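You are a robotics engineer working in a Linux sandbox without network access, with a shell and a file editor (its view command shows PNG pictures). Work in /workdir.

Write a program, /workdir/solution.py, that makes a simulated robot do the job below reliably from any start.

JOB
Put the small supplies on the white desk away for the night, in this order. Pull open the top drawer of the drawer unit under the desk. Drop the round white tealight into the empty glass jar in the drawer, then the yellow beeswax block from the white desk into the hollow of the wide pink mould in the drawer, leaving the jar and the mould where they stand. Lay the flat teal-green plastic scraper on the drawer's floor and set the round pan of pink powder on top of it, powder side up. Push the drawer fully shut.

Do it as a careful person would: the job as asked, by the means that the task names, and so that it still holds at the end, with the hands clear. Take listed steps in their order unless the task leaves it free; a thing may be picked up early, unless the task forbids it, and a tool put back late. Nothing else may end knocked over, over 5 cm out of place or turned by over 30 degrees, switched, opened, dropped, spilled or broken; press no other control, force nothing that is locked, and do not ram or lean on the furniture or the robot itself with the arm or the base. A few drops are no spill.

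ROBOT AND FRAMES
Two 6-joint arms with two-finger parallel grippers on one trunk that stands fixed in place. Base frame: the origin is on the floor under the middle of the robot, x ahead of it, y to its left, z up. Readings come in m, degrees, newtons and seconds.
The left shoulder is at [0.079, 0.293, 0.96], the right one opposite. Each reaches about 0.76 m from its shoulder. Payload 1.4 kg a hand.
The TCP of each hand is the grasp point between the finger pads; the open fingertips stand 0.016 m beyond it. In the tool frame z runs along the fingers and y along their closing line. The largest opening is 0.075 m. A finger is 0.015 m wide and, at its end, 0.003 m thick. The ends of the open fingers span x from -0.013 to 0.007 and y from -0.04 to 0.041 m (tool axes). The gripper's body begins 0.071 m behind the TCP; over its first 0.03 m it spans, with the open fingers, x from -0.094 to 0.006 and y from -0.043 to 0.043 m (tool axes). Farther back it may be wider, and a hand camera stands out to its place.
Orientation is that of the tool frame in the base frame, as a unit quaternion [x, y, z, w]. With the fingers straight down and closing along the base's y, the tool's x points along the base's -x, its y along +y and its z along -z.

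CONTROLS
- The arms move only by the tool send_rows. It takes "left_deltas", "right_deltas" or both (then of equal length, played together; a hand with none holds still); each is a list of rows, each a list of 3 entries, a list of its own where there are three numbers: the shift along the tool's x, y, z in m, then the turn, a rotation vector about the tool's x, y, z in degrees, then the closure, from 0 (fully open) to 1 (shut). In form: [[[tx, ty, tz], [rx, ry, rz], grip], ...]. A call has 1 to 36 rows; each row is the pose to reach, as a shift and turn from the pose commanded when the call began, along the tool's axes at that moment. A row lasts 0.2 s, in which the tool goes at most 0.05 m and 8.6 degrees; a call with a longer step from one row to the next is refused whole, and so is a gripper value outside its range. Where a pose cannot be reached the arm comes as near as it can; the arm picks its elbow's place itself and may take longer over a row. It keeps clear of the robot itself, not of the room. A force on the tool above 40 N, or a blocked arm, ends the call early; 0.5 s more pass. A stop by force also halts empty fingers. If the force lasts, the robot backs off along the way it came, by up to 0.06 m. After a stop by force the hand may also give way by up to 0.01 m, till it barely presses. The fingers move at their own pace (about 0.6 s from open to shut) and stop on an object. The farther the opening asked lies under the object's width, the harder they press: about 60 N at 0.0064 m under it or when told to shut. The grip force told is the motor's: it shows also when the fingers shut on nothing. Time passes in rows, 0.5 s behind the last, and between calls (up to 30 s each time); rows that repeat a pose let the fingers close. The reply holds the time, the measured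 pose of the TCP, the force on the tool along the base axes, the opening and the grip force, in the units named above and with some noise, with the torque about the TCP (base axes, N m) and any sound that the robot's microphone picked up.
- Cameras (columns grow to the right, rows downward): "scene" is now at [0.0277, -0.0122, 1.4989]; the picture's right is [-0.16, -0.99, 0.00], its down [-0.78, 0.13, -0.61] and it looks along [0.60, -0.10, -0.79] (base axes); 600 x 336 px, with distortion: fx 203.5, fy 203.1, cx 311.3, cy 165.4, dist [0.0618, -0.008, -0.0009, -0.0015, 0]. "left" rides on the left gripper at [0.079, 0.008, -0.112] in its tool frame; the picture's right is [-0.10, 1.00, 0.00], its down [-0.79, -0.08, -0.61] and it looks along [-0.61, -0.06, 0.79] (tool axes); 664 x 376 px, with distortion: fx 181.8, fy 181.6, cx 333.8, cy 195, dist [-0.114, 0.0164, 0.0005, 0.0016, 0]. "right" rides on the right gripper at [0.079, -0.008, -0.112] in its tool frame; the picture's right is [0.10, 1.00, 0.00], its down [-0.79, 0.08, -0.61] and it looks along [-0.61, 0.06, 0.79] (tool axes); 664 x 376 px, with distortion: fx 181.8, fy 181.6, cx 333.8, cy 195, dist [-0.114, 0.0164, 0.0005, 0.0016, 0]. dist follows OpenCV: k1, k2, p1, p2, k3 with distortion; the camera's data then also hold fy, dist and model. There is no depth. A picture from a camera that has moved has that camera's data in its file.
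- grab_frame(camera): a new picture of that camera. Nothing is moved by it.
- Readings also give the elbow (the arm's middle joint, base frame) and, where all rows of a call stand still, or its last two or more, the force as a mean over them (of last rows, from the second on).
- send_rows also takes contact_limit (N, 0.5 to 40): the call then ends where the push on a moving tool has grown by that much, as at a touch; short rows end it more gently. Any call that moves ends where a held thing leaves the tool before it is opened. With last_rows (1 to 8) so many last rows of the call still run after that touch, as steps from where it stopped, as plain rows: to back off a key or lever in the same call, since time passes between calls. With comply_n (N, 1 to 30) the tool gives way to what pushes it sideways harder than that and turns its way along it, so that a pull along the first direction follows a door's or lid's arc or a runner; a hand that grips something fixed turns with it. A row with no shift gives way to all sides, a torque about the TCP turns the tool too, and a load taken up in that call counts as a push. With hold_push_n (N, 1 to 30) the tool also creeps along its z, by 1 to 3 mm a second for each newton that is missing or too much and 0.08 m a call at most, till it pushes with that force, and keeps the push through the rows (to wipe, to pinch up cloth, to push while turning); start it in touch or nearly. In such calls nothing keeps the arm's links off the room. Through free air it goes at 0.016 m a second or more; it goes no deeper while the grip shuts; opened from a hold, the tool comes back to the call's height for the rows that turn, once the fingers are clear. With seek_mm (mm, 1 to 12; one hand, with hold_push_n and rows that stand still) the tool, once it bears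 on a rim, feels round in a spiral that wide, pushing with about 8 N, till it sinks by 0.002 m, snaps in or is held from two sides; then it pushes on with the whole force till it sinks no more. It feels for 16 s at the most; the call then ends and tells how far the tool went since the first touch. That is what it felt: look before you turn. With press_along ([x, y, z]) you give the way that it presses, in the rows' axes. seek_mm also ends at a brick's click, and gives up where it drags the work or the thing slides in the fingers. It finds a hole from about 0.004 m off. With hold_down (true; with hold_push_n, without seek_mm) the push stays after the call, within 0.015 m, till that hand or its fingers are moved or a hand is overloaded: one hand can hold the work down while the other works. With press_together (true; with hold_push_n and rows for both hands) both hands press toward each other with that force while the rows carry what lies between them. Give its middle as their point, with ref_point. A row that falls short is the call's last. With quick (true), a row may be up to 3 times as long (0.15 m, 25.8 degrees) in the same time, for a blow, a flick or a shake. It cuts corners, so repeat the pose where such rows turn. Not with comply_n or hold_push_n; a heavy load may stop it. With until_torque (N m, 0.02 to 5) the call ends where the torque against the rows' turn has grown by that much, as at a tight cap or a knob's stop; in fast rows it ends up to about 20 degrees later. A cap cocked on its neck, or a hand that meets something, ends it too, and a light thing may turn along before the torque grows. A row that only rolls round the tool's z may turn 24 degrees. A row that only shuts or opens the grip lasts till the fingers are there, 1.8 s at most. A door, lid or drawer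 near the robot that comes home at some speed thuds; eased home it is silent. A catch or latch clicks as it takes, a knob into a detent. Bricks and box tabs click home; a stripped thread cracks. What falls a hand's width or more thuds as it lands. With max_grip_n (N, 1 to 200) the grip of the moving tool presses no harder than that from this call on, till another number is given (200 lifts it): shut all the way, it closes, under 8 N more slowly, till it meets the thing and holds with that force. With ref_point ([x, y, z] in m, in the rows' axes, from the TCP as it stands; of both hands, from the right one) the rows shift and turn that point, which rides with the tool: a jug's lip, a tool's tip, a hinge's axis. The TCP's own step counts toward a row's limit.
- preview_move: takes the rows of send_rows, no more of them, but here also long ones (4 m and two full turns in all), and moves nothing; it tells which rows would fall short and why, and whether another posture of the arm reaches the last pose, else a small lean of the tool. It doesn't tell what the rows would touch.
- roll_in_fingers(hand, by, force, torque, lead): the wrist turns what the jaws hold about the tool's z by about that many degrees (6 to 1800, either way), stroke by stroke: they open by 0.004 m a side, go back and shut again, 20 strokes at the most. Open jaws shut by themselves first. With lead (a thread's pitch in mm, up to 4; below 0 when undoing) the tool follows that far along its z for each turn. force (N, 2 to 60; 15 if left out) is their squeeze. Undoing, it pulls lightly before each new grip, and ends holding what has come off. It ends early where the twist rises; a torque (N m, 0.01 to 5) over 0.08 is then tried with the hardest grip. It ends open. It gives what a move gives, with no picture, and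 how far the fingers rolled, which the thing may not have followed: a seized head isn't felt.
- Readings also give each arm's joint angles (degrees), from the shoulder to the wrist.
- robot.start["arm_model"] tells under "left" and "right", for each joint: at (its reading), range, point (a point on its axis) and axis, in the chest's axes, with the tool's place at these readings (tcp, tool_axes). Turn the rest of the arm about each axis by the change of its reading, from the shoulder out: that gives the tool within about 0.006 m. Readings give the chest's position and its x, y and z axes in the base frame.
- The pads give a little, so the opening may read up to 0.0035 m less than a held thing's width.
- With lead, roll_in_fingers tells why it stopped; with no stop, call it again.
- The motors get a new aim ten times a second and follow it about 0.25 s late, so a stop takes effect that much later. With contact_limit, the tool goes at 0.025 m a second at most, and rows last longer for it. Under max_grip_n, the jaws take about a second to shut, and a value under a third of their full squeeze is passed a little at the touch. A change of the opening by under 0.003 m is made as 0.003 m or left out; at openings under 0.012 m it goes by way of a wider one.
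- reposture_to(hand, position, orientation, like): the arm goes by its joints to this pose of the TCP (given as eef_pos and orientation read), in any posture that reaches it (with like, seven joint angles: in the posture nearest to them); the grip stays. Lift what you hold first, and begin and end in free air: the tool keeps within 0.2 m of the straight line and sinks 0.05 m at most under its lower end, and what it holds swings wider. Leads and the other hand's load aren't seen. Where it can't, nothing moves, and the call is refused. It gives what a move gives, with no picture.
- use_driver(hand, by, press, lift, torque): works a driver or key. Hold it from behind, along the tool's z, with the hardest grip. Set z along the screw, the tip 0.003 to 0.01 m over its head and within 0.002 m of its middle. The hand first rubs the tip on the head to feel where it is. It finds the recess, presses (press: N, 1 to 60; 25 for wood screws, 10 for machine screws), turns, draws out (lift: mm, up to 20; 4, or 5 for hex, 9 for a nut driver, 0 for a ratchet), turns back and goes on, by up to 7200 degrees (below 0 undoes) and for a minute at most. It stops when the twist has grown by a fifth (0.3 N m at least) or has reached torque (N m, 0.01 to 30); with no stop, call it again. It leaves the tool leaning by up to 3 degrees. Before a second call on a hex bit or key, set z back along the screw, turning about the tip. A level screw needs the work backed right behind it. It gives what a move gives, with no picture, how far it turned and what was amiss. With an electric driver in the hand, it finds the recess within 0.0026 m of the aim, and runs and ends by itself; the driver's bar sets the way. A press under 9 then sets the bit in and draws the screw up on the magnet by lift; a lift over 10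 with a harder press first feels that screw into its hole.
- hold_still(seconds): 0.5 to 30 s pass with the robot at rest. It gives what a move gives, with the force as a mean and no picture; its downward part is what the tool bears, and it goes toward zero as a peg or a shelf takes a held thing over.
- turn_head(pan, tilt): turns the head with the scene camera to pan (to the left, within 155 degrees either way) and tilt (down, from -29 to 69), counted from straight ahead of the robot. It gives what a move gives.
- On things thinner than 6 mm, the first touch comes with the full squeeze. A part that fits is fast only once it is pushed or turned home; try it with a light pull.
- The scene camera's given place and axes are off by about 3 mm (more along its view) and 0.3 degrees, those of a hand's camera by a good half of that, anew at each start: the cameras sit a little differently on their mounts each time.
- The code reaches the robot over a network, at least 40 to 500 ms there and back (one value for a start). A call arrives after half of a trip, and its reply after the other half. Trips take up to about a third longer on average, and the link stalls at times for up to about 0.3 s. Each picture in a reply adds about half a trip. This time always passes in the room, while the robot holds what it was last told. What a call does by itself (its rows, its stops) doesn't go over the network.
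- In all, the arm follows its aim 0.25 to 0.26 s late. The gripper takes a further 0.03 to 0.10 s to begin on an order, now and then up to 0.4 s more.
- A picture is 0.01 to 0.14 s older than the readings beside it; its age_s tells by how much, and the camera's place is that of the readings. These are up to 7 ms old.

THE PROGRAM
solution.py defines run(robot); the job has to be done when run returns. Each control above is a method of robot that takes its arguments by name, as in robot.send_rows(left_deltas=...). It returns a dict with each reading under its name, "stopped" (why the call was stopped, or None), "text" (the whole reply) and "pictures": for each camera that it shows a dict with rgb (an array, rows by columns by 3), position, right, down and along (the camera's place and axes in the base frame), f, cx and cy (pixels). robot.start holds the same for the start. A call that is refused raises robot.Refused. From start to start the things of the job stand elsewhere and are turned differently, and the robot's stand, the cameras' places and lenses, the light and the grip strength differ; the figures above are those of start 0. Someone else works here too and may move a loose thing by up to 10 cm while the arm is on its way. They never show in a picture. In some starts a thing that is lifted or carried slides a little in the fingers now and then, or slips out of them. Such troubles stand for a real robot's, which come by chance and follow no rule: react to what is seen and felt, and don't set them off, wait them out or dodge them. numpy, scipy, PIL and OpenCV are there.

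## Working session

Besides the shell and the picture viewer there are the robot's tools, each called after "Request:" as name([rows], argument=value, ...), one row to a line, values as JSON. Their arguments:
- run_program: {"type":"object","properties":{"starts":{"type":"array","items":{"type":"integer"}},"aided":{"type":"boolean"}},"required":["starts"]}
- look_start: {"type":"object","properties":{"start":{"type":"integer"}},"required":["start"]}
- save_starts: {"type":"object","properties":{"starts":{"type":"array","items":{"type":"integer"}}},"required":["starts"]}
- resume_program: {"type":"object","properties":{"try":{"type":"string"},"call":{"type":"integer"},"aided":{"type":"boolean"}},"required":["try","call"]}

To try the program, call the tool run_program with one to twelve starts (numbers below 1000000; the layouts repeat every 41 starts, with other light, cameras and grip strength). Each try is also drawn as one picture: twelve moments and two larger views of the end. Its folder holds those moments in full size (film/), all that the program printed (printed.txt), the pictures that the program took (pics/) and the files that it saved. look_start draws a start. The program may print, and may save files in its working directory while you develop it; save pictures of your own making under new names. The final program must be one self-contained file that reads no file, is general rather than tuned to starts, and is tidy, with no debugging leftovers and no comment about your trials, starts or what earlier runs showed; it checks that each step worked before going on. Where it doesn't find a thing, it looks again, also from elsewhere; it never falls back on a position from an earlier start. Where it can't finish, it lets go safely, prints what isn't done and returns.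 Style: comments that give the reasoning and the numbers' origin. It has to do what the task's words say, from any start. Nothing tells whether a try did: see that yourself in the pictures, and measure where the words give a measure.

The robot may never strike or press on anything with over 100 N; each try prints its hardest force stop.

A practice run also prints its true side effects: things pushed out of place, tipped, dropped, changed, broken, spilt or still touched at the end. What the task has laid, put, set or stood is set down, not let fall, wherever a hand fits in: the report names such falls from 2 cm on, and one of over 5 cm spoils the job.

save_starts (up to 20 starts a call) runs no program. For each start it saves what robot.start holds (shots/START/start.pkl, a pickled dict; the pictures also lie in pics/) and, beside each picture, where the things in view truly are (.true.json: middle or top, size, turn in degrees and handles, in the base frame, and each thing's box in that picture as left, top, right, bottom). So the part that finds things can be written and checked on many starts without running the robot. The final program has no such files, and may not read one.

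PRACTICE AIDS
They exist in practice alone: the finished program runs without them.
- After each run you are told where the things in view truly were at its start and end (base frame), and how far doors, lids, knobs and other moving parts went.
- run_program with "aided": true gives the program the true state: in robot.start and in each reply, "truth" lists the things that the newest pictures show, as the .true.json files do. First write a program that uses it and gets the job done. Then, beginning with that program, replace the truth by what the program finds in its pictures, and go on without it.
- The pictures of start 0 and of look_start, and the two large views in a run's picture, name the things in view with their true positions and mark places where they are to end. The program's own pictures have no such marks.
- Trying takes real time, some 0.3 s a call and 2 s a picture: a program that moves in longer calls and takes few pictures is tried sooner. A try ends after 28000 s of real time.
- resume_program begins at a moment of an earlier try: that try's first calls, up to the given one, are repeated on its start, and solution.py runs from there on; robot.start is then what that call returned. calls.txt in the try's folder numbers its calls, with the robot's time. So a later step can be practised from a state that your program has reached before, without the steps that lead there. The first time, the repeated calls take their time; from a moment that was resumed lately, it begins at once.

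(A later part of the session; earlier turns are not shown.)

```bash
cd /workdir && cat src/p3_arm.py src/p6_drawer.py
```

```text
# -------------------------------------------------------------------- an arm
# A joint comes to rest this far short of its command, against the way it last moved (friction).
DEAD_BAND = rad([0.22, 0.68, 0.65, 0.42, 0.38, 0.3])
LEVER = np.array([0.45, 0.45, 0.35, 0.25, 0.18, 0.1])      # m of travel for a radian of each joint
STIFFNESS = np.array([80, 80, 80, 20, 10, 10.0])           # N m a radian, from how the tool gives under a push
FULL_OPEN = 0.075


class Load:
    """A thing between the fingers: where and how it was taken, and where its middle and its outline
    are in the tool's axes."""

    def __init__(self, thing, arm):
        pos, rot = arm.pose()
        self.thing, self.tilt, self.heading = thing, tilt_of(rot), heading_of(rot)
        middle = thing.pos + thing.height / 2 * UP
        self.middle = (middle - pos) @ rot * [1, 0, 1]      # the fingers have centred it
        self.shape = (thing.outline() - middle) @ rot


class Arm:
    """One arm. Postures `q` are joint readings; poses are where the tool truly is."""

    def __init__(self, robot, hand, world):
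        self.robot, self.hand, self.world = robot, hand, world
        self.other = None
        # The true tool axes differ from the read ones by an offset in each of tool_angles(), and
        # the true TCP lies up to 20 mm from the read one. Both are learnt from the hand's pictures.
        self.offset, self.offset_cov = np.zeros(4), np.eye(4) * rad(2.0) ** 2
        self.shift = np.zeros(3)
        self.band = np.stack([-DEAD_BAND, DEAD_BAND])
        self.grip = 0.0
        self.load = None
        self.note(robot.start)
        self.command = self.q.copy()

    def note(self, reply):
        self.pos = np.array(reply[self.hand + "_eef_pos"], float)
        self.q = inverse(self.hand, self.pos, Rotation.from_quat(reply[self.hand + "_orientation"]).as_matrix())
        self.width = reply[self.hand + "_width"]

    def pose(self, q=None):
        q = self.q if q is None else q
        return forward(self.hand, q)[0] + self.shift, tool_axes(*np.moveaxis(tool_angles(q) + self.offset, -1, 0))

    def solve(self, pos, rot):
        pos = pos - self.shift
        angles = wrist_angles(self.hand, pos, rot)[1] - self.offset
        return inverse(self.hand, pos, tool_axes(*np.moveaxis(angles, -1, 0)))

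    # ---- clearance
    def spheres(self, q, width=None):
        """Centres and radii: fingertips, the rest of the hand, what it holds, and the arm. With
        `width`, those of an empty hand that is open so far."""
        pad = [0, (self.width if width is None else width) / 2, 0, 0]
        fingers = np.stack([FINGER + pad, (FINGER + pad) * [1, -1, 1, 1]], 1).reshape(-1, 4)
        balls = np.vstack([fingers, BODY, CAMERA_BALL * [1, SIDE[self.hand], 1, 1]])
        if self.load and width is None:
            balls = np.vstack([balls, np.pad(self.load.middle + self.load.shape, ((0, 0), (0, 1)))])
        (pos, rot), points = self.pose(q), forward(self.hand, q)[2]
        on_hand = pos[..., None, :] + balls[:, :3] @ np.swapaxes(rot, -1, -2)
        first, second, share = LINKS[:, 0].astype(int), LINKS[:, 1].astype(int), LINKS[:, 2:3]
        on_arm = points[..., first, :] * (1 - share) + points[..., second, :] * share
        return np.concatenate([on_hand, on_arm], -2), np.r_[balls[:, 3], LINKS[:, 3]]

    def clearance(self, q, width=None, skip=(), touch=()):
        """The least gap to anything, for each posture; -1 where a joint is out of range. Solids in
        `skip` do not count, those in `touch` only for what lies behind the fingertips."""
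        q = np.asarray(q)
        gaps = np.full(q.shape[:-1], -1.0)
        valid = slack(q) > 0
        if not valid.any():
            return gaps
        centres, radii = self.spheres(q[valid], width)
        centres = centres.astype(np.float32)
        least = np.full(len(centres), 1.0)
        for name, solid in self.world.solids(skip).items():
            gap = distance(centres, np.float32(solid)) - radii
            if name == "platform":
                gap[:, -1] = 1.0            # the upper arm is mounted on it
            least = np.minimum(least, gap[:, TIPS if name in touch else 0:].min(1))
        theirs, their_radii = self.other.spheres(self.other.q)
        for centre, radius in zip(theirs[-len(LINKS) - 8::2], their_radii[-len(LINKS) - 8::2]):
            gap = np.linalg.norm(centres[:, ::2] - centre, axis=-1) - radii[::2] - radius
            least = np.minimum(least, gap.min(1) - 0.04)
        # The camera on its rod can fold back against its own arm.
        camera = centres[:, 2 * len(FINGER) + len(BODY), None]
        gap = np.linalg.norm(camera - centres[:, -len(LINKS) + 1:], axis=-1) - radii[-len(LINKS) + 1:]
        gaps[valid] = np.minimum(least, gap.min(1) - CAMERA_BALL[3])
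        return gaps

    def can_reach(self, pos, rot, skip, touch):
        """Whether a planned pose is still good after a correction; a little less room will do."""
        q = self.solve(pos, rot)
        gap = self.clearance(np.clip(q, Q_LOW + 1e-3, Q_HIGH - 1e-3), self.width, skip, touch)
        return slack(q) > -rad(2) and gap > -0.003

    # ---- moving
    def send(self, commands, grips, **limits):
        """Play commanded postures as rows. False if the robot stopped or fell short."""
        for start in range(0, len(commands), 36):
            pos0, rot0, _ = forward(self.hand, self.command)
            pos, rot, _ = forward(self.hand, commands[start:start + 36])
            turns = Rotation.from_matrix(rot0.T @ rot).as_rotvec(degrees=True)
            rows = [[shift.tolist(), spin.tolist(), float(grip)]
                    for shift, spin, grip in zip((pos - pos0) @ rot0, turns, grips[start:])]
            reply = self.robot.send_rows(**{self.hand + "_deltas": rows}, **limits)
            self.note(reply)
            self.other.note(reply)
            halted = reply["stopped"] or "out of reach" in reply["text"]
            self.command = self.q.copy() if halted else commands[start:start + 36][-1]      # a halt resets it
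            if self.load and (self.width < 0.005 or "left the tool" in (reply["stopped"] or "")):
                self.load = None
                raise Slipped
            if halted:
                return False
        return True

    def follow(self, path, speed=0.15, free=True, press=0.0):
        """Go through the postures of `path` at `speed` (m/s), easing in and out. Each joint is
        commanded ahead by its dead band; in `free` air the band is measured anew afterwards.
        The fingertips bear down with `press` (N)."""
        path = np.vstack([self.q, path])
        pos, rot, _ = forward(self.hand, path)
        spin = Rotation.from_matrix(np.swapaxes(rot[:-1], 1, 2) @ rot[1:]).magnitude()
        # Turning counts as 0.33 m a radian, which keeps a row under the robot's 8.6 degrees.
        steps = np.max([np.linalg.norm(np.diff(pos, axis=0), axis=1), 0.33 * spin,
                        0.25 * np.abs(np.diff(path, axis=0)).max(1)], axis=0)
        along = np.r_[0, np.cumsum(steps + 1e-9)]
        count = int(np.ceil(along[-1] / (0.2 * speed))) + 1
        pace = np.minimum(1, 0.4 * np.minimum(np.arange(count + 1) + 1, np.arange(count, -1, -1) + 1))
        pace = np.r_[pace[:-1], pace[-2:-1], pace[-1:]] if count > 3 else pace
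        marks = np.cumsum(pace) / pace.sum() * along[-1]
        wanted = np.stack([np.interp(marks, along, joint) for joint in path.T], 1)
        lead, commands = self.command - self.q, []
        for step, q in zip(np.diff(np.vstack([self.q, wanted]), axis=0), wanted):
            lead = np.clip(lead + 10 * step, *self.band)
            commands.append(q + lead)
        before, commands = self.q, commands + press * self.give(wanted)[0]
        done = self.send(self.spaced(commands), [self.grip] * 1000)
        if done and free:
            # A lag beyond what friction explains means that the robot's command is not where it was thought.
            lag = np.clip(self.command - self.q, -3 * DEAD_BAND, 3 * DEAD_BAND)
            self.command = self.q + lag
            last = path[-1] - np.array([np.interp(along[-1] - 0.015, along, joint) for joint in path.T])
            moved = (np.abs(last) > rad(0.2)) & (last * (self.q - before) > rad(0.2) * np.abs(last))
            self.band[0] += 0.5 * (moved & (last < 0)) * (np.clip(lag, -2 * DEAD_BAND, 0) - self.band[0])
            self.band[1] += 0.5 * (moved & (last > 0)) * (np.clip(lag, 0, 2 * DEAD_BAND) - self.band[1])
        return done

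    def give(self, q):
        """The change of command that makes the fingertips press straight down with 1 N, and how far
        that would take them in free air."""
        pos, rot, _ = forward(self.hand, q[..., None, :] + 1e-5 * np.eye(7, 6))
        height = pos[..., 2] + TIP * rot[..., 2, 2]
        lever = (height[..., :6] - height[..., 6:]) / 1e-5
        return -lever / STIFFNESS, (lever ** 2 / STIFFNESS).sum(-1)

    def spaced(self, commands):
        """The commands, with more put between any two that are too far apart for one row."""
        rows = [self.command]
        for q in commands:
            (pos0, pos1), (rot0, rot1), _ = forward(self.hand, np.stack([rows[-1], q]))
            size = max(np.linalg.norm(pos1 - pos0) / 0.044, Rotation.from_matrix(rot0.T @ rot1).magnitude() / rad(7.6))
            rows.extend(np.linspace(rows[-1], q, int(size) + 2)[1:])
        return np.array(rows[1:])

    def line(self, pos, rot=None):
        """Postures along the straight way from here to a pose."""
        pos0, rot0 = self.pose()
        rot = rot0 if rot is None else rot
        spin = Rotation.from_matrix(rot0.T @ rot).as_rotvec()
        count = int(max(np.linalg.norm(pos - pos0) / 0.01, np.linalg.norm(spin) / 0.05)) + 2
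        share = np.linspace(0, 1, count)[1:, None]
        return self.solve(pos0 + share * (pos - pos0), rot0 @ Rotation.from_rotvec(share * spin).as_matrix())

    def move(self, pos, rot=None, speed=0.08, free=True, press=0.0):
        """Go straight to a pose, as far as the joints allow."""
        path = self.line(pos, rot)
        return self.follow(np.clip(path, Q_LOW - rad(2), Q_HIGH + rad(2)), speed, free, press)

    def nudge(self, shift):
        """Move the command on by `shift`, slowly, wherever the arm itself has got to."""
        pos, rot, _ = forward(self.hand, self.command)
        rows = inverse(self.hand, pos + np.linspace(0, 1, 4)[1:, None] * shift, np.stack([rot] * 3))
        return self.send(np.clip(rows, Q_LOW - rad(2), Q_HIGH + rad(2)), [self.grip] * 3)

    def settle(self, pos, rot, within=0.0015):
        """Work off what friction has left of the way to a pose, joint by joint."""
        goal = np.clip(self.solve(pos, rot), Q_LOW - rad(2), Q_HIGH + rad(2))
        for _ in range(6):
            error, lead = goal - self.q, self.command - self.q
            if np.linalg.norm(self.pose(goal)[0] - self.pose()[0]) < within:
                return
            # A joint that has to turn back first crosses most of its dead band.
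            back = (np.abs(error * LEVER) > 0.0005) & (lead * np.sign(error) < 0.4 * DEAD_BAND)
            lead = np.clip(np.where(back, 0.4 * DEAD_BAND * np.sign(error), lead), -4 * DEAD_BAND, 4 * DEAD_BAND)
            rows = self.spaced([goal + lead] * 2)
            if not self.send(rows, [self.grip] * len(rows)):
                return

    def bear_down(self, most):
        """Sink in steps of 7 mm, by `most` at the most, until something bears the hand. Friction hides
        the force of so light a touch, but the readings falling behind tell of it. The first step does
        not count, as joints that turn back stand still in it."""
        start = self.pose()[0][2]
        for step in range(int(most / 0.007) + 3):
            before, (change, sink) = self.pose()[0][2], self.give(self.q)
            self.send(self.command + np.linspace(0, 0.007 / sink, 3)[1:, None] * change, [self.grip] * 2)
            if step and before - self.pose()[0][2] < 0.0025:
                return True
            if start - self.pose()[0][2] > most:
                break
        return False

    def fingers(self, opening, force=None):
        """Open to a width, or with `force` shut on whatever lies between the pads."""
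        self.grip = 1.0 if force else float(np.clip(1 - opening / FULL_OPEN, 0, 1))
        limits = {"max_grip_n": force} if force else {}
        rows = 7 if force else 3
        self.send(np.tile(self.command, (rows, 1)), [self.grip] * rows, **limits)


# -------------------------------------------------------------- finding a way
def find_way(start, goal, postures, gap_at, low, high, rng):
    """A clear way between two points of some space, by two random trees that grow together.
    `postures` maps points to joint angles and `gap_at` postures to their spare clearance."""
    def steps(a, b):
        qa, qb = postures(np.stack([a, b]))
        return np.linspace(a, b, int(max(np.abs((qb - qa) * LEVER).sum(), 0.2 * np.abs(b - a).max()) / 0.015) + 2)

    def reach(a, b):
        """The last clear point on the way from a to b, and whether that is b."""
        points = steps(a, b)
        q = postures(points)
        bad = gap_at(q) < 0
        bad[1:] |= np.abs(np.diff(q, axis=0)).max(1) > 0.35
        bad[0] = False
        return (points[max(bad.argmax() - 2, 0)], False) if bad.any() else (b, True)

    trees = [[(start, None)], [(goal, None)]]
    way = [start, goal] if reach(start, goal)[1] else None
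    for count in range(500):
        if way:
            break
        grown, other = trees[count % 2], trees[1 - count % 2]
        spread = rng.choice([0.08, 0.16, 0.3]) * (high - low)
        aim = np.clip(start + rng.random() * (goal - start) + rng.normal(size=len(start)) * spread, low, high)
        ends = []
        for tree in (grown, other):
            near = min(tree, key=lambda node: np.abs((node[0] - aim) / (high - low)).sum())
            aim, met = reach(near[0], aim)
            tree.append((aim, near))
            ends.append(tree[-1])
        if met:
            halves = [[], []]
            for half, node in zip(halves, ends[::-1] if count % 2 else ends):
                while node:
                    half.append(node[0])
                    node = node[1]
            way = halves[0][::-1] + halves[1][1:]
    if way is None:
        return None
    for _ in range(40 if len(way) > 2 else 0):      # take short cuts
        i, j = np.sort(rng.integers(0, len(way) - 1, 2))
        a, b = (way[k] + rng.random() * (way[k + 1] - way[k]) for k in (i, j))
        if i < j and reach(a, b)[1]:
            way = way[:i + 1] + [a, b] + way[j + 1:]
    return postures(np.vstack([steps(a, b)[1:] for a, b in zip(way, way[1:])]))


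# ------------------------------------------------------------------ travelling
def parked(hand):
    """Folded, hand down, swung out to its own side: clear of the work and of the head's view."""
    return rad([88.0 * SIDE[hand], -5, 98, 80, 0, 0])


def travel(arm, goal, rng):
    """Take an empty hand to a posture, round everything that is known."""
    for margin in (0.03, 0.03, 0.018, 0.018, 0.008, 0.008):
        way = find_way(arm.q, goal, lambda q: q, spare_gap(arm, np.stack([arm.q, goal]), margin), Q_LOW, Q_HIGH, rng)
        if way is not None and (arm.follow(way, 0.2) or np.abs((arm.q - goal) * LEVER).sum() < 0.04):
            return
    raise Trouble("the %s arm finds no clear way" % arm.hand)


def carry(arm, pos, heading, tilt, rng):
    """Take a held thing to a pose, with the closing line level all the way. Where it can be done, the
    way stays low over the desk and the drawer, so that nothing could fall to the floor."""
    base = mount(arm.hand) * [1, 1, 0]

    def polar(p, yaw, lean):
        bearing = np.arctan2(*(p - base)[1::-1])
        return np.array([bearing, np.hypot(*(p - base)[:2]), p[2], wrap(yaw - bearing), lean])

    def postures(x):
        p = base + np.stack([x[:, 1] * np.cos(x[:, 0]), x[:, 1] * np.sin(x[:, 0]), x[:, 2]], 1)
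        return np.clip(arm.solve(p, pointing(x[:, 0] + x[:, 3], x[:, 4])), Q_LOW - rad(2), Q_HIGH + rad(2))

    # Each try allows more: less room, a way beside the furniture, a higher one, and a lean of the hand.
    for margin, beside, top, sway in ((0.02, 0.005, 0.87, 0.01), (0.012, 0.005, 0.87, 0.15), (0.012, 0.04, 0.9, 0.3),
                                      (0.01, 1.0, 0.95, 0.3), (0.004, 1.0, 1.0, 0.5), (0.002, 1.0, 1.0, 0.5)):
        here, rot = arm.pose()
        ends = np.stack([polar(here, heading_of(rot), tilt_of(rot)), polar(pos, heading, tilt)])
        over, spare = arm.world.overhang(np.stack([here, pos])).max() + beside, spare_gap(arm, postures(ends), margin)
        way = find_way(*ends, postures, lambda q: np.minimum(spare(q), over - arm.world.overhang(arm.pose(q)[0])),
                       np.array([-2.0, 0.12, 0.56, -2.2, ends[:, 4].min() - sway]),
                       np.array([2.0, 0.72, top, 2.2, ends[:, 4].max() + sway]), rng)
        if way is not None and (arm.follow(way, 0.15) or np.linalg.norm(arm.pose()[0] - pos) < 0.025):
            return
    raise Trouble("the %s arm finds no clear way" % arm.hand)


def spare_gap(arm, ends, margin):
    """Clearance beyond the margin. Near an end that is itself tighter, the margin shrinks to suit."""
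    tight = arm.clearance(np.clip(ends, Q_LOW + 1e-3, Q_HIGH - 1e-3)) - 0.002

    def gap_at(q):
        away = np.abs((q[:, None] - ends) * LEVER).sum(-1)
        near = np.where(away.min(1, keepdims=True) < 0.04, np.clip(q, Q_LOW + 1e-3, Q_HIGH - 1e-3), q)
        return arm.clearance(near) - np.minimum(margin, (tight + 0.1 * away).min(1))
    return gap_at


# ------------------------------------------------------------------ the drawer
DRAWER_JAW = 0.042          # the opening that comes at the handle
STAND_OFF = 0.055           # the hand looks at the handle from this far back


def drawer_holds(world):
    """Ways to hold the shut drawer's bar, from the front and above, with the hand swung about its
    closing line: TCP, tool axes and a cost for each."""
    u, pitch, swing, flip = combos([-0.04, -0.02, 0, 0.02, 0.04], rad(np.arange(10, 71, 10)),
                                   rad(np.arange(-50, 51, 10)), [0, np.pi])
    facing = np.array([[0, 0, -1.0], [1, 0, 0], [0, -1, 0]])
    rot = world.axes @ turn(1, -pitch) @ facing @ turn(1, swing) @ turn(2, flip)
    return world.point(0.0, u, BAR_Z) + 0.002 * rot[..., 2], rot, 0.3 * swing ** 2 + 2 * np.abs(u) + 0.2 * (pitch - 0.5) ** 2


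def plan_slide(arms, world, goal):
    """The hold that takes the drawer toward the opening `goal` in the fewest grips: the arm, its
    pose and the opening at which it has to let go."""
    pos, rot, cost = drawer_holds(world)
    now, out = world.opening, world.axes[:, 0]
    stops = np.linspace(now, goal, int(abs(goal - now) / 0.03) + 2)
    gaps = []
    try:
        for stop in stops:
            world.slide_to(stop)
            at = pos + stop * out
            gaps.append([np.min([
                arm.clearance(arm.solve(at, rot), DRAWER_JAW, skip=("handle",)) + 0.002,
                arm.clearance(arm.solve(at - STAND_OFF * rot[..., 2], rot), DRAWER_JAW),
                slack(arm.solve(at, rot)) * 0.15 + 0.002,
                # The command has to run some way ahead of the drawer.
                slack(arm.solve(at + 0.035 * np.sign(goal - now) * out, rot)) * 0.15 + 0.008], axis=0) for arm in arms])
    finally:
        world.slide_to(now)
    gaps = np.array(gaps)                           # stop, arm, hold
    # Backward from the goal: the cheapest chain of grips from each stop on.
    rest, first = np.r_[np.full(len(stops) - 1, np.inf), 0.0], {}
    for i in range(len(stops) - 2, -1, -1):
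        least = np.minimum.accumulate(gaps[i:], axis=0)[1:]
        total = np.where(least > 0.005, 1 + cost + 0.006 / np.clip(least, 1e-3, 0.02), np.inf) + rest[i + 1:, None, None]
        rest[i], first[i] = total.min(), np.unravel_index(total.argmin(), total.shape)
    if not np.isfinite(rest[0]):
        raise Trouble("the drawer's handle is out of reach")
    span, which, k = first[0]
    return arms[which], pos[k] + now * out, rot[k], stops[span + 1]


def viewpoint(arms, target, ranges):
    """The arm and posture from which a hand's camera best sees `target`, clear of its own fingers
    and from one of the given distances (the first is the one wanted)."""
    best = (np.inf, None, None)
    for arm in arms:
        bearing = np.arctan2(*(target - mount(arm.hand))[1::-1])
        yaw, tilt, far = combos(bearing + rad(np.arange(-90, 91, 22.5)), rad(np.arange(-30, 61, 10)), ranges)
        rot = pointing(yaw, tilt)
        sight = apply(rot, SIGHT)
        q = arm.solve(target - far[:, None] * sight - apply(rot, CAMERA_BALL[:3] * [1, 0, 1]), rot)
        line = target - np.linspace(0.15, 1, 18)[:, None, None] * far[:, None] * sight
        furniture = arm.world.solids([*SIZE, *BYSTANDERS, *LAYERS]).values()
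        open_view = np.min([distance(line, solid).min(0) for solid in furniture], axis=0)
        cost = (3 * (1 + sight[:, 2]) + 4 * np.abs(far - ranges[0]) + 0.3 * np.abs((q - arm.q) * LEVER).sum(1)
                + 10 * np.maximum(0.04 - open_view, 0))
        cost[(arm.clearance(q) < 0.025) | (slack(q) < rad(3)) | (open_view < 0.005)] = np.inf
        if cost.min() < best[0]:
            best = (cost.min(), arm, q[cost.argmin()])
    return best[1:]
```

```bash
cd /workdir && cat src/p7_plan.py src/p4_view.py
```

```text
# ------------------------------------------------------- picking and placing
# A thing is taken with a level closing line and set down with the hand at the same tilt, so that
# it stays level. Far places need a tilted hand, near ones an upright one. The two things that are
# dropped may lean so much, as they right themselves.
TILTS = rad(np.arange(-25, 66, 5))
HEADINGS = rad(np.arange(0, 360, 15))
LEAN = {"tealight": rad(10), "block": rad(25), "scraper": 0.0, "pan": 0.0}
# How high above a thing's foot the fingertips take it. The tealight and the block are held by
# their upper part, so that they hang into the jar and the mould.
TIP_HEIGHT = {"tealight": 0.005, "block": 0.003, "scraper": 0.0, "pan": 0.0}
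TARGET = {"tealight": "jar", "block": "mould", "pan": "scraper"}
SUPPORTS = ("desk", "floor", "cord", "scraper")      # what the fingertips may touch at a grasp


def grasp(thing, foot, heading, tilt):
    """TCP and tool axes that hold `thing` with its foot at `foot`. The pads of a tilted hand end in a
    corner, so it reaches up to 5 mm past the middle, or a round thing would be squeezed out."""
    rot, low = pointing(heading, tilt), TIP_HEIGHT[thing.name]
    middle = (low + thing.height) / 2
    beyond = (middle - low - 0.0065 * np.abs(np.sin(tilt))) / np.cos(tilt)     # a tip is 13 mm wide
    return foot + middle * UP + (beyond - TIP)[..., None] * rot[..., 2] + 0.007 * rot[..., 2] * [1, 1, 0], rot


def grasp_headings(thing):
    """The headings at which the jaws meet two opposite sides, and the width between these."""
    if thing.round:
        return HEADINGS, np.full(len(HEADINGS), thing.width)
    quarters = np.arange(4) if thing.length < FULL_OPEN - 0.02 else np.array([0, 2])
    return thing.yaw + quarters * np.pi / 2, np.where(quarters % 2, thing.length, thing.width)


def pose_costs(arm, pos, rot, width, skip, touch):
    """For hand poses that are come to from above: a cost that grows as the hand nears other things
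    or a joint its end; infinite where it cannot go."""
    way = [arm.solve(point, rot) for point in (pos, arm.world.above(pos, 0.025), arm.world.above(pos))]
    spare = np.min([slack(q) for q in way + [arm.solve(pos - 0.012 * UP, rot)]], axis=0)
    cost, valid = np.full(spare.shape, np.inf), spare > 0
    gap = np.min([arm.clearance(q[valid], width, skip + LAYERS, touch) for q in way], axis=0)
    cost[valid] = np.where(gap > 0.002, 0.006 / np.clip(gap, 0.002, 0.025) + 0.02 / (np.minimum(spare[valid], 0.3) + 0.03), np.inf)
    return cost


def hold_costs(arm, thing, feet, headings, width, skip=(), touch=SUPPORTS):
    """pose_costs for holding `thing` at each of `feet`, as [tilt, foot, heading]."""
    tilt, foot, heading = np.meshgrid(TILTS, np.arange(len(feet)), headings, indexing="ij")
    pos, rot = grasp(thing, feet[foot], heading, tilt)
    return pose_costs(arm, pos, rot, width, (thing.name,) + skip, touch) + 0.4 * (tilt - 0.2) ** 2


def pick_costs(arm, thing):
    """As [tilt, heading], with the headings of grasp_headings()."""
    headings, widths = grasp_headings(thing)
    costs = [hold_costs(arm, thing, thing.pos[None], headings, jaw)[:, 0] + extra
             for jaw, extra in ((FULL_OPEN, 0.0), (widths.max() + 0.014, 0.3))]
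    return np.minimum(*costs) + 20 * (widths - widths.min())


def room_at(world, thing, spots):
    """The gap that `thing`, however it is turned, would leave to the other things at each of some spots."""
    gaps = [distance(spots + 0.003 * UP, other.solid()) for other in world.things.values() if other.name != thing.name]
    return np.min(gaps + [np.ones(spots.shape[:-1])], axis=0) - np.hypot(thing.length, thing.width) / 2


def free_spots(world, thing, a, u, z):
    """Of a grid of places, those with 25 mm of room for `thing`, or else with nearly the most there is."""
    spots = world.point(*combos(a, u), z)
    room = room_at(world, thing, spots)
    return spots[room > np.clip(room.max() - 0.015, 0.005, 0.025)]


def home(world, thing):
    """Where the foot of `thing` may be when it is let go, and what the hand may meet there (solids
    to skip, and to touch)."""
    if thing.name == "scraper":
        a = np.arange(0.06, world.opening + INNER_FRONT - 0.07, 0.03)
        return free_spots(world, thing, a, np.arange(-0.09, 0.091, 0.03), FLOOR_Z), (), SUPPORTS
    target = world.things[TARGET[thing.name]]
    if thing.name == "tealight":        # the fingers stay over the rim: opened inside the jar, they would wedge in it
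        return target.pos[None] + (target.height - TIP_HEIGHT["tealight"] + 0.003) * UP, (), ("jar",)
    if thing.name == "block":           # it comes to rest 15 mm above the mould's foot
        return target.pos[None] + 0.021 * UP, ("mould",), ()
    return target.pos[None] + target.height * UP, (), SUPPORTS


class Move:
    """One pick and place: the arm, its tilt and heading at the grasp, and the foot, tilt and heading
    at which it lets go. The move is `final` if that is the thing's home."""

    def __init__(self, arm, thing, tilt, heading, foot, end_tilt, end_heading, final):
        self.arm, self.thing, self.tilt, self.heading = arm, thing, tilt, heading
        self.foot, self.end_tilt, self.end_heading, self.final = foot, end_tilt, end_heading, final


def lowest(costs):
    return np.unravel_index(costs.argmin(), costs.shape)


def plan_move(arms, world, thing, staged, begun=None):
    """The move that takes `thing` home; where no one grasp suits both ends, a move to a place on
    the desk from which another does. Once it has been `staged` so, any way home will do. The grasp of
    a move that has `begun` is kept. None if the thing cannot be taken where it lies."""
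    headings = grasp_headings(thing)[0]
    if begun:
        headings = np.array([begun.heading])
        picks = np.where(np.outer([arm is begun.arm for arm in arms], TILTS == begun.tilt), 0, np.inf)[..., None]
    else:
        picks = np.array([pick_costs(arm, thing) for arm in arms])              # arm, tilt, heading
    if not np.isfinite(picks).any():
        return None
    feet, skip, touch = home(world, thing)
    ends = np.array([hold_costs(arm, thing, feet, HEADINGS, thing.width + 0.014, skip, touch) for arm in arms])
    if not np.isfinite(ends).any():                                             # arm, tilt, foot, heading
        raise Trouble("no hand reaches the place for the " + thing.name)
    if thing.name == "scraper":         # the pan has to come to the same place, best in one move
        ends += 2.0 / (1 + np.isfinite(ends).any(3).sum((0, 1)))[:, None]
        if "pan" in world.things:
            pan = np.array([pick_costs(arm, world.things["pan"]).min(1) for arm in arms])
            ends += 0.5 * np.minimum((pan[..., None] + ends.min(3)).min((0, 1)), 5)[:, None]
    lean = np.abs(TILTS[:, None] - TILTS)
    onward = ends.min((2, 3))[:, None] + np.where(lean < LEAN[thing.name] + 1e-6, 3 * lean, np.inf)   # arm, both tilts
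    direct = picks.min(2) + onward.min(2)
    if direct.min() < (np.inf if staged or begun else ends.min() + picks.min() + 1.8):
        k, t = lowest(direct)
        foot, end = lowest(ends[k, onward[k, t].argmin()])
        return Move(arms[k], thing, TILTS[t], headings[picks[k, t].argmin()],
                    feet[foot], TILTS[onward[k, t].argmin()], HEADINGS[end], True)
    spots = free_spots(world, thing, np.arange(-0.27, -0.06, 0.05), np.arange(-0.45, 0.18, 0.05), DESK_TOP)
    table = np.array([hold_costs(arm, thing, spots, HEADINGS, FULL_OPEN) for arm in arms])
    first = table + picks.min(2)[..., None, None] + np.linalg.norm(spots - thing.pos, axis=1)[:, None]
    second = 3 * (table + onward.min(2)[..., None, None]).min((0, 1))           # spot, heading
    # The second grasp may come from any side that the thing's shape allows. A long thing will not
    # lie exactly as planned, so the neighbouring headings have to do as well.
    if thing.round:
        second = second.min(1, keepdims=True)
    else:
        second = np.minimum(second, np.roll(second, len(HEADINGS) // 2, 1))
        second = second + 0.3 * np.minimum(np.maximum(np.roll(second, 1, 1), np.roll(second, -1, 1)), 18)
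    across = np.abs(np.sin(headings[picks.argmin(2)] - thing.yaw)) > 0.5
    total = first + np.where(across[..., None, None], np.roll(second, len(HEADINGS) // 4, 1), second)
    if not np.isfinite(total).any():
        return plan_move(arms, world, thing, True) if np.isfinite(direct.min()) else None
    k, t, spot, end = lowest(total)
    return Move(arms[k], thing, TILTS[t], headings[picks[k, t].argmin()], spots[spot], TILTS[t], HEADINGS[end], False)


def plan_drag(arms, world, thing):
    """For a thing that no level grasp reaches: the arm, the pose in which its shut fingers press on
    the thing's top, and the straight shift that brings the thing to where it can be taken."""
    angle, far = combos(rad(np.arange(0, 360, 20)), [0.05, 0.09, 0.13, 0.17, 0.21, 0.25])
    shifts = far[:, None] * np.stack([np.cos(angle), np.sin(angle), 0 * angle], 1)
    ways = thing.pos + np.linspace(0, 1, 12)[:, None, None] * shifts + 0.003 * UP
    others = world.solids((thing.name, "desk", "floor") + LAYERS).values()
    room = np.min([distance(ways, solid) for solid in others], axis=0) - np.hypot(thing.length, thing.width) / 2
    # The way keeps clear of everything, or at least comes no nearer, and it stays on the same level.
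    clear = (room >= np.minimum(0.008, room[0] - 0.001)).all(0) & within(world, ways[-1], regions(world)[thing.pos[2]], 0.04)
    shifts, far = shifts[clear], far[clear]
    # The thing may turn a little as it slides, so it should be easy to take at those headings too.
    headings = grasp_headings(thing)[0]
    gain = 4 * np.min([np.linalg.norm(thing.pos + shifts - mount(arm.hand), axis=1) for arm in arms], axis=0) + 3 * far
    for twist in rad([-15, 0, 15]) if len(shifts) else ():
        costs = [hold_costs(arm, thing, thing.pos + shifts, headings + twist, FULL_OPEN) for arm in arms]
        gain += np.minimum(np.min(costs, axis=(0, 1, 3)), 3)
    for shift in shifts[np.argsort(gain)[:12]]:
        best = (np.inf, None)
        for arm in arms:
            toward = unit((thing.pos - mount(arm.hand)) * [1, 1, 0])
            yaw, tilt, roll, short = combos(np.arctan2(toward[1], toward[0]) + rad([-30, -15, 0, 15, 30]),
                                            rad(np.arange(0, 71, 5)), rad(np.arange(-100, 101, 20)), [0, 0.008])
            rot = pointing(yaw, tilt) @ turn(2, roll)
            corner = 0.0065 * np.abs(rot[:, 2, 0]) + 0.003 * np.abs(rot[:, 2, 1])
            pos = thing.pos - short[:, None] * toward + (thing.height + corner)[:, None] * UP - TIP * rot[..., 2]
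            cost = 0.5 * tilt ** 2 + 30 * short + np.max(
                [pose_costs(arm, pos + share * shift, rot, 0.0, (thing.name,), SUPPORTS) for share in (0, 0.33, 0.67, 1)], axis=0)
            if cost.min() < best[0]:
                best = (cost.min(), (arm, pos[cost.argmin()], rot[cost.argmin()], shift))
        if best[1]:
            return best[1]
    raise Trouble("the %s is out of reach" % thing.name)


# ------------------------------------------------------------------ pictures
class View:
    """A picture with its camera. `hidden` marks where the robot itself is in the way."""

    def __init__(self, picture):
        self.rgb = picture["rgb"].astype(np.float32)
        self.grey = self.rgb.mean(2)
        self.focal = np.array([picture["f"], picture.get("fy", picture["f"])])
        self.centre = np.array([picture["cx"], picture["cy"]])
        self.dist = np.array(picture.get("dist", np.zeros(5)), float)
        self.pos = np.array(picture["position"], float)
        self.rot = Rotation.from_matrix(np.stack([picture[k] for k in ("right", "down", "along")], 1)).as_matrix()
        self.hidden = np.zeros(self.grey.shape, np.uint8)

    def pixels(self, local, limit=5.5):
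        """Pixels of points given in the camera's own axes; far outside where there are none."""
        xy = local[..., :2] / np.maximum(local[..., 2:], 1e-4)
        x, y, r2 = xy[..., 0], xy[..., 1], (xy ** 2).sum(-1)
        k1, k2, p1, p2, _ = self.dist
        bent = xy * (1 + k1 * r2 + k2 * r2 * r2)[..., None] + np.stack(
            [2 * p1 * x * y + p2 * (r2 + 2 * x * x), p1 * (r2 + 2 * y * y) + 2 * p2 * x * y], -1)
        return np.where((r2 < limit)[..., None], bent * self.focal + self.centre, -999.0)

    def project(self, points):
        return self.pixels((points - self.pos) @ self.rot)

    def ray(self, uv):
        """The directions in which pixels look."""
        xy = (uv - self.centre) / self.focal
        for _ in range(12):
            local = np.concatenate([xy, np.ones_like(xy[..., :1])], -1)
            xy = np.clip(xy + (uv - self.pixels(local, np.inf)) / self.focal, -2.5, 2.5)
        return unit(local) @ self.rot.T

    def meet(self, uv, z):
        """Where the pixels' rays meet a level."""
        ray = self.ray(uv)
        return self.pos + ray * (z - self.pos[2]) / np.minimum(ray[..., 2:], -1e-3)

    def at(self, uv, image):
        """The image between its pixels; NaN outside of it and behind the robot."""
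        place = [uv[..., 1], uv[..., 0]]
        blocked = map_coordinates(self.hidden, place, order=0, cval=1) > 0
        return np.where(blocked, np.nan, map_coordinates(image, place, order=1, mode="nearest"))

    def sample(self, points, image):
        return self.at(self.project(points), image)

    def hide_balls(self, centres, radii):
        """Mark spheres as hidden, by their outline as seen from the camera."""
        angles = np.linspace(0, 2 * np.pi, 14)[:, None]
        for centre, radius in zip(centres, radii):
            sight = centre - self.pos
            side = unit(np.cross(sight, [0.3, 0.5, 0.8]))
            rim = centre + radius * (np.cos(angles) * side + np.sin(angles) * np.cross(unit(sight), side))
            self.hide_hull(rim)

    def hide_hull(self, points, grow=0):
        uv = self.project(points)
        uv = uv[uv[:, 0] > -999]
        if len(uv) > 2:
            hull = cv2.convexHull(np.round(uv).astype(np.int32))
            cv2.fillConvexPoly(self.hidden, hull, 1)
            if grow:
                cv2.polylines(self.hidden, [hull], True, 1, 2 * grow)

    def hide_robot(self, arms):
        x, y, z = combos([-0.08, 0.16], np.linspace(-0.42, 0.42, 15), [0.865, 0.9])
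        self.hide_hull(np.stack([x, y, z], 1))
        for arm in arms:
            centres, radii = arm.spheres(arm.q)
            shoulder, elbow = forward(arm.hand, arm.q)[2][:2]
            self.hide_balls(centres, radii + 0.012)
            self.hide_balls(shoulder + np.linspace(-0.15, 1, 8)[:, None] * (elbow - shoulder), [0.052] * 8)

    def segments(self):
        """Straight edges: for each, the normal of its plane of sight, the ray to its middle
        (both in the camera's axes) and the angle that it spans."""
        x, y = np.meshgrid(np.arange(-420.0, 420), np.arange(-260.0, 240))
        focal = self.focal[0]
        uv = self.pixels(np.stack([x / focal, y / focal, np.ones_like(x)], -1)).astype(np.float32)
        flat = cv2.remap(self.grey, uv[..., 0], uv[..., 1], cv2.INTER_CUBIC, borderMode=cv2.BORDER_REPLICATE)
        found = cv2.createLineSegmentDetector(cv2.LSD_REFINE_STD, 0.8, 0.8, 1.0).detect(
            flat.clip(0, 255).astype(np.uint8))[0]
        ends = np.zeros((0, 2, 2)) if found is None else found.reshape(-1, 2, 2)
        rays = unit(np.concatenate([(ends - [420, 260]) / focal, np.ones(ends.shape[:2] + (1,))], -1))
        share = np.linspace(0, 1, 9)[:, None]
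        along = self.pixels(rays[:, :1] * (1 - share) + rays[:, 1:] * share)
        normals = np.cross(rays[:, 0], rays[:, 1])
        span = np.linalg.norm(normals, axis=1)
        keep = (span > 0.07) & (np.isnan(self.at(along, self.grey)).mean(1) < 0.3)
        return unit(normals[keep]), unit(rays[keep].sum(1)), span[keep]


def robust_step(residual, jacobian, sigma, prior_info, prior_pull, scale):
    """One Gauss-Newton step in which residuals well beyond `scale` lose their weight."""
    weight = 1 / (1 + (residual / scale) ** 2) ** 2 / sigma ** 2
    info = jacobian.T @ (jacobian * weight[:, None]) + prior_info
    return -np.linalg.solve(info, jacobian.T @ (weight * residual) + prior_info @ prior_pull), info


def learn_tilt(arm, view):
    """Most straight edges in the room run along the desk's three axes. How they lie in a hand's
    picture tells the hand's true orientation to about 0.3 degrees, and so the arm's offsets."""
    normals, middles, span = view.segments()
    sigma = np.hypot(0.004 / span, 0.004)           # 0.75 px over the length, and 0.25 degrees
    angles = tool_angles(arm.q)
    in_tool = tool_axes(*angles).T @ view.rot

    def misfit(offset):
        axes = (tool_axes(*(angles + offset)) @ in_tool).T @ arm.world.axes
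        return normals @ axes / np.maximum(np.sqrt(1 - (middles @ axes) ** 2), 0.2)

    # Play in the gears shifts the offsets a little from posture to posture.
    cov = arm.offset_cov + np.eye(4) * rad(0.25) ** 2
    offset, rows, info = arm.offset.copy(), np.arange(len(span)), np.linalg.inv(cov)
    for width in (0.06, 0.03, 0.015, 0.008, 0.004, 0, 0, 0):
        all_three = misfit(offset)
        nearest = np.abs(all_three).argmin(1)
        residual = all_three[rows, nearest]
        jacobian = np.stack([(misfit(offset + 1e-5 * e)[rows, nearest] - residual) / 1e-5 for e in np.eye(4)], 1)
        step, info = robust_step(residual, jacobian, sigma, np.linalg.inv(cov), offset - arm.offset,
                                 2 * np.hypot(sigma, width))
        offset += step
    arm.offset, arm.offset_cov = offset, np.linalg.inv(info)


def hand_view(arm, picture):
    """The view of a hand's camera, put where the camera truly is."""
    view = View(picture)
    pos, read, _ = forward(arm.hand, arm.q)
    view.hide_robot([arm.other])
    for side in (1, -1):                            # its own fingers and body
        pad = arm.width / 2
        finger = [[x, side * (pad + y), z] for x, z, thick in ((0.007, 0.016, 0.003), (-0.006, 0.016, 0.003),
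                  (0.008, -0.058, 0.026), (-0.095, -0.058, 0.026)) for y in (0, thick)]
        view.hide_hull(pos + np.array(finger) @ read.T, grow=5)
    body = np.stack(combos([-0.095, 0.008], [-0.048, 0.048], [-0.056, -0.087]), 1)
    view.hide_hull(pos + body @ read.T, grow=4)
    column = np.stack(combos([-0.06, -0.012], [-0.032, 0.032], [-0.08, -0.11, -0.13]), 1)
    view.hide_hull(pos + column @ read.T, grow=4)
    learn_tilt(arm, view)
    error = arm.pose()[1] @ read.T
    view.pos, view.rot = pos + arm.shift + error @ (view.pos - pos), error @ view.rot
    return view


def edge_offsets(view, uv, normals, image, reach):
    """Where along each normal (px, within `reach`) the image falls most steeply, and how steeply
    (NaN where that cannot be seen)."""
    steps = np.arange(-reach, reach + 0.1, 0.5)
    profile = view.at(uv[:, None] + steps[:, None] * normals[:, None], image)
    fall = gaussian_filter1d(-np.gradient(profile, 0.5, axis=1), 1.0, axis=1, truncate=2)
    blocked = np.isnan(fall[:, len(steps) // 2])
    fall = np.nan_to_num(fall)
    k, rows = fall[:, 1:-1].argmax(1) + 1, np.arange(len(uv))
    before, peak, after = fall[rows, k - 1], fall[rows, k], fall[rows, k + 1]
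    strength = np.where((before == 0) | (after == 0) | (peak < np.maximum(before, after)), 0, peak)
    return steps[k] + 0.5 * summit(before, peak, after), np.where(blocked, np.nan, strength)


def summit(before, peak, after):
    """Where the parabola through three evenly spaced values is highest, in steps from the middle one."""
    return np.clip(0.5 * (before - after) / np.minimum(before - 2 * peak + after, -1e-9), -1, 1)


def box_mean(image, rows, cols, least=0.25):
    """For each cell, the mean of `image` over the given offsets (from, to); NaN where less than
    the share `least` of them was seen."""
    kernel = np.zeros((2 * max(np.abs(rows)) + 1, 2 * max(np.abs(cols)) + 1), np.float32)
    r, c = kernel.shape[0] // 2, kernel.shape[1] // 2
    kernel[r + rows[0]:r + rows[1] + 1, c + cols[0]:c + cols[1] + 1] = 1
    return kernel_mean(image, kernel, least)


def kernel_mean(image, kernel, least):
    kernel = np.float32(kernel / kernel.sum())
    total, seen = (cv2.filter2D(np.float32(layer), -1, kernel, borderType=cv2.BORDER_CONSTANT)
                   for layer in (np.nan_to_num(image), np.isfinite(image)))
    return np.where(seen > least, total / np.maximum(seen, 1e-3), np.nan)


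# ------------------------------------------------------------ finding the desk
def find_desk(view):
    """The desk frame (origin, heading) from the free corner of the white top, or None."""
    # The room's level edges run two ways, at right angles: this gives the heading but for quarter turns.
    normals, _, span = view.segments()
    level = np.cross(normals @ view.rot.T, UP)
    headings, trial = np.arctan2(level[:, 1], level[:, 0]), rad(np.arange(0, 90, 0.25))
    votes = (span * np.exp(-(wrap(trial[:, None] - headings, np.pi / 2) / rad(1.2)) ** 2)).sum(1)
    light, cell = np.log(view.rgb[..., 2] + 8), 0.005        # blue parts the white top best from the beige floor
    a, u = np.meshgrid(*[np.arange(-1.3, 1.3, cell)] * 2, indexing="ij")
    best = (0.0, None, None)
    for heading in trial[votes.argmax()] + np.arange(4) * np.pi / 2:
        plane = np.stack([a, u, np.full_like(a, DESK_TOP)], -1) @ turn(2, heading).T
        top = view.sample(plane, light)
        # A corner is bright inside both of its edges, and the strip behind the front edge is even.
        front = box_mean(top, (-6, -2), (-110, -4)) - box_mean(top, (2, 6), (-110, -4))
        end = box_mean(top, (-60, -4), (-6, -2)) - box_mean(top, (-60, -4), (2, 6))
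        beyond = np.nan_to_num(box_mean(top, (-6, -2), (4, 24)) - box_mean(top, (2, 6), (4, 24)))
        rough = box_mean(np.abs(top - box_mean(top, (-3, 3), (-3, 3))), (-60, -4), (-100, -4))
        score = np.nan_to_num(np.minimum(front, end) + 0.3 * (front + end) - np.abs(beyond) - 5 * rough, nan=-1)
        score[np.hypot(a, u - DESK_END) > 0.9] = -1          # the handle is within the robot's reach
        k = np.unravel_index(score.argmax(), score.shape)
        if score[k] > best[0]:
            best = (score[k], plane[k], heading)
    if best[1] is None:
        return None
    # Fit the two edges to a fraction of a pixel. Points and outward normals are from the corner.
    front, end = np.linspace(-0.7, -0.01, 70), np.linspace(-0.33, -0.01, 40)
    points = np.vstack([np.outer(front, [0, 1, 0]), np.outer(end, [1, 0, 0])])
    outward = np.repeat([[1, 0, 0], [0, 1, 0]], [len(front), len(end)], axis=0)
    fit = np.r_[best[1][:2], best[2]]

    def place(x, shift=0.0):
        return view.project(np.r_[x[:2], DESK_TOP] + (points + shift) @ turn(2, x[2]).T)

    for reach in (4, 3, 2, 2):
        uv = place(fit)
        run = unit(place(fit, 0.001 * np.cross(UP, outward)) - uv)
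        normals = np.stack([-run[:, 1], run[:, 0]], 1)
        offset, strength = edge_offsets(view, uv, normals, view.grey, reach)
        jacobian = np.stack([((place(fit + 1e-5 * e) - uv) * normals).sum(1) / 1e-5 for e in np.eye(3)], 1)
        good = strength > 3
        if min(good[:len(front)].sum(), good[len(front):].sum()) < 8:
            return None
        fit += robust_step(-offset[good], jacobian[good], 0.3, np.eye(3), np.zeros(3), reach / 2)[0]
    return np.r_[fit[:2], 0] - turn(2, fit[2]) @ [DESK_EDGE, DESK_END, 0], wrap(fit[2])


def find_front(view, world):
    """How far the drawer's front is from where it was expected, as a hand's camera sees it from
    close by: the shift that best lays the panel's upper and lower edge and the shiny bar on the picture."""
    light, along = gaussian_filter(np.log(view.grey + 8), 0.6), world.axes[:, 1]
    a, z = combos(*[np.arange(-0.033, 0.0331, 0.0015)] * 2)

    def edge(line_a, line_z, half, aside=0.0):
        points = world.point(world.opening + line_a + a[:, None], np.linspace(-half, half, 24), line_z + z[:, None])
        sight = points - view.pos
        across = unit(np.cross(along, sight))
        step = across * 0.004 * np.linalg.norm(sight, axis=-1, keepdims=True)       # about 0.7 px
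        points = points + aside * across
        return np.nan_to_num(np.tanh((view.sample(points + step, light) - view.sample(points - step, light)) / 0.08))

    score = sum(np.abs(edge(PANEL_FACE, level, PANEL_HALF - 0.02).mean(1)) for level in (PANEL_TOP, PANEL_FOOT))
    for aside, weight in ((0.0, 0.2), (0.003, 0.3), (0.006, 0.6), (0.0105, -0.5), (0.014, -0.3)):
        score += weight * sum(np.abs(edge(0.0, BAR_Z, 0.06, side * aside)).mean(1) for side in (1, -1))
    k = (score - 0.08 * (a ** 2 + z ** 2) / 0.015 ** 2).argmax()
    return np.array([a[k], 0, z[k]]) @ world.axes.T
```

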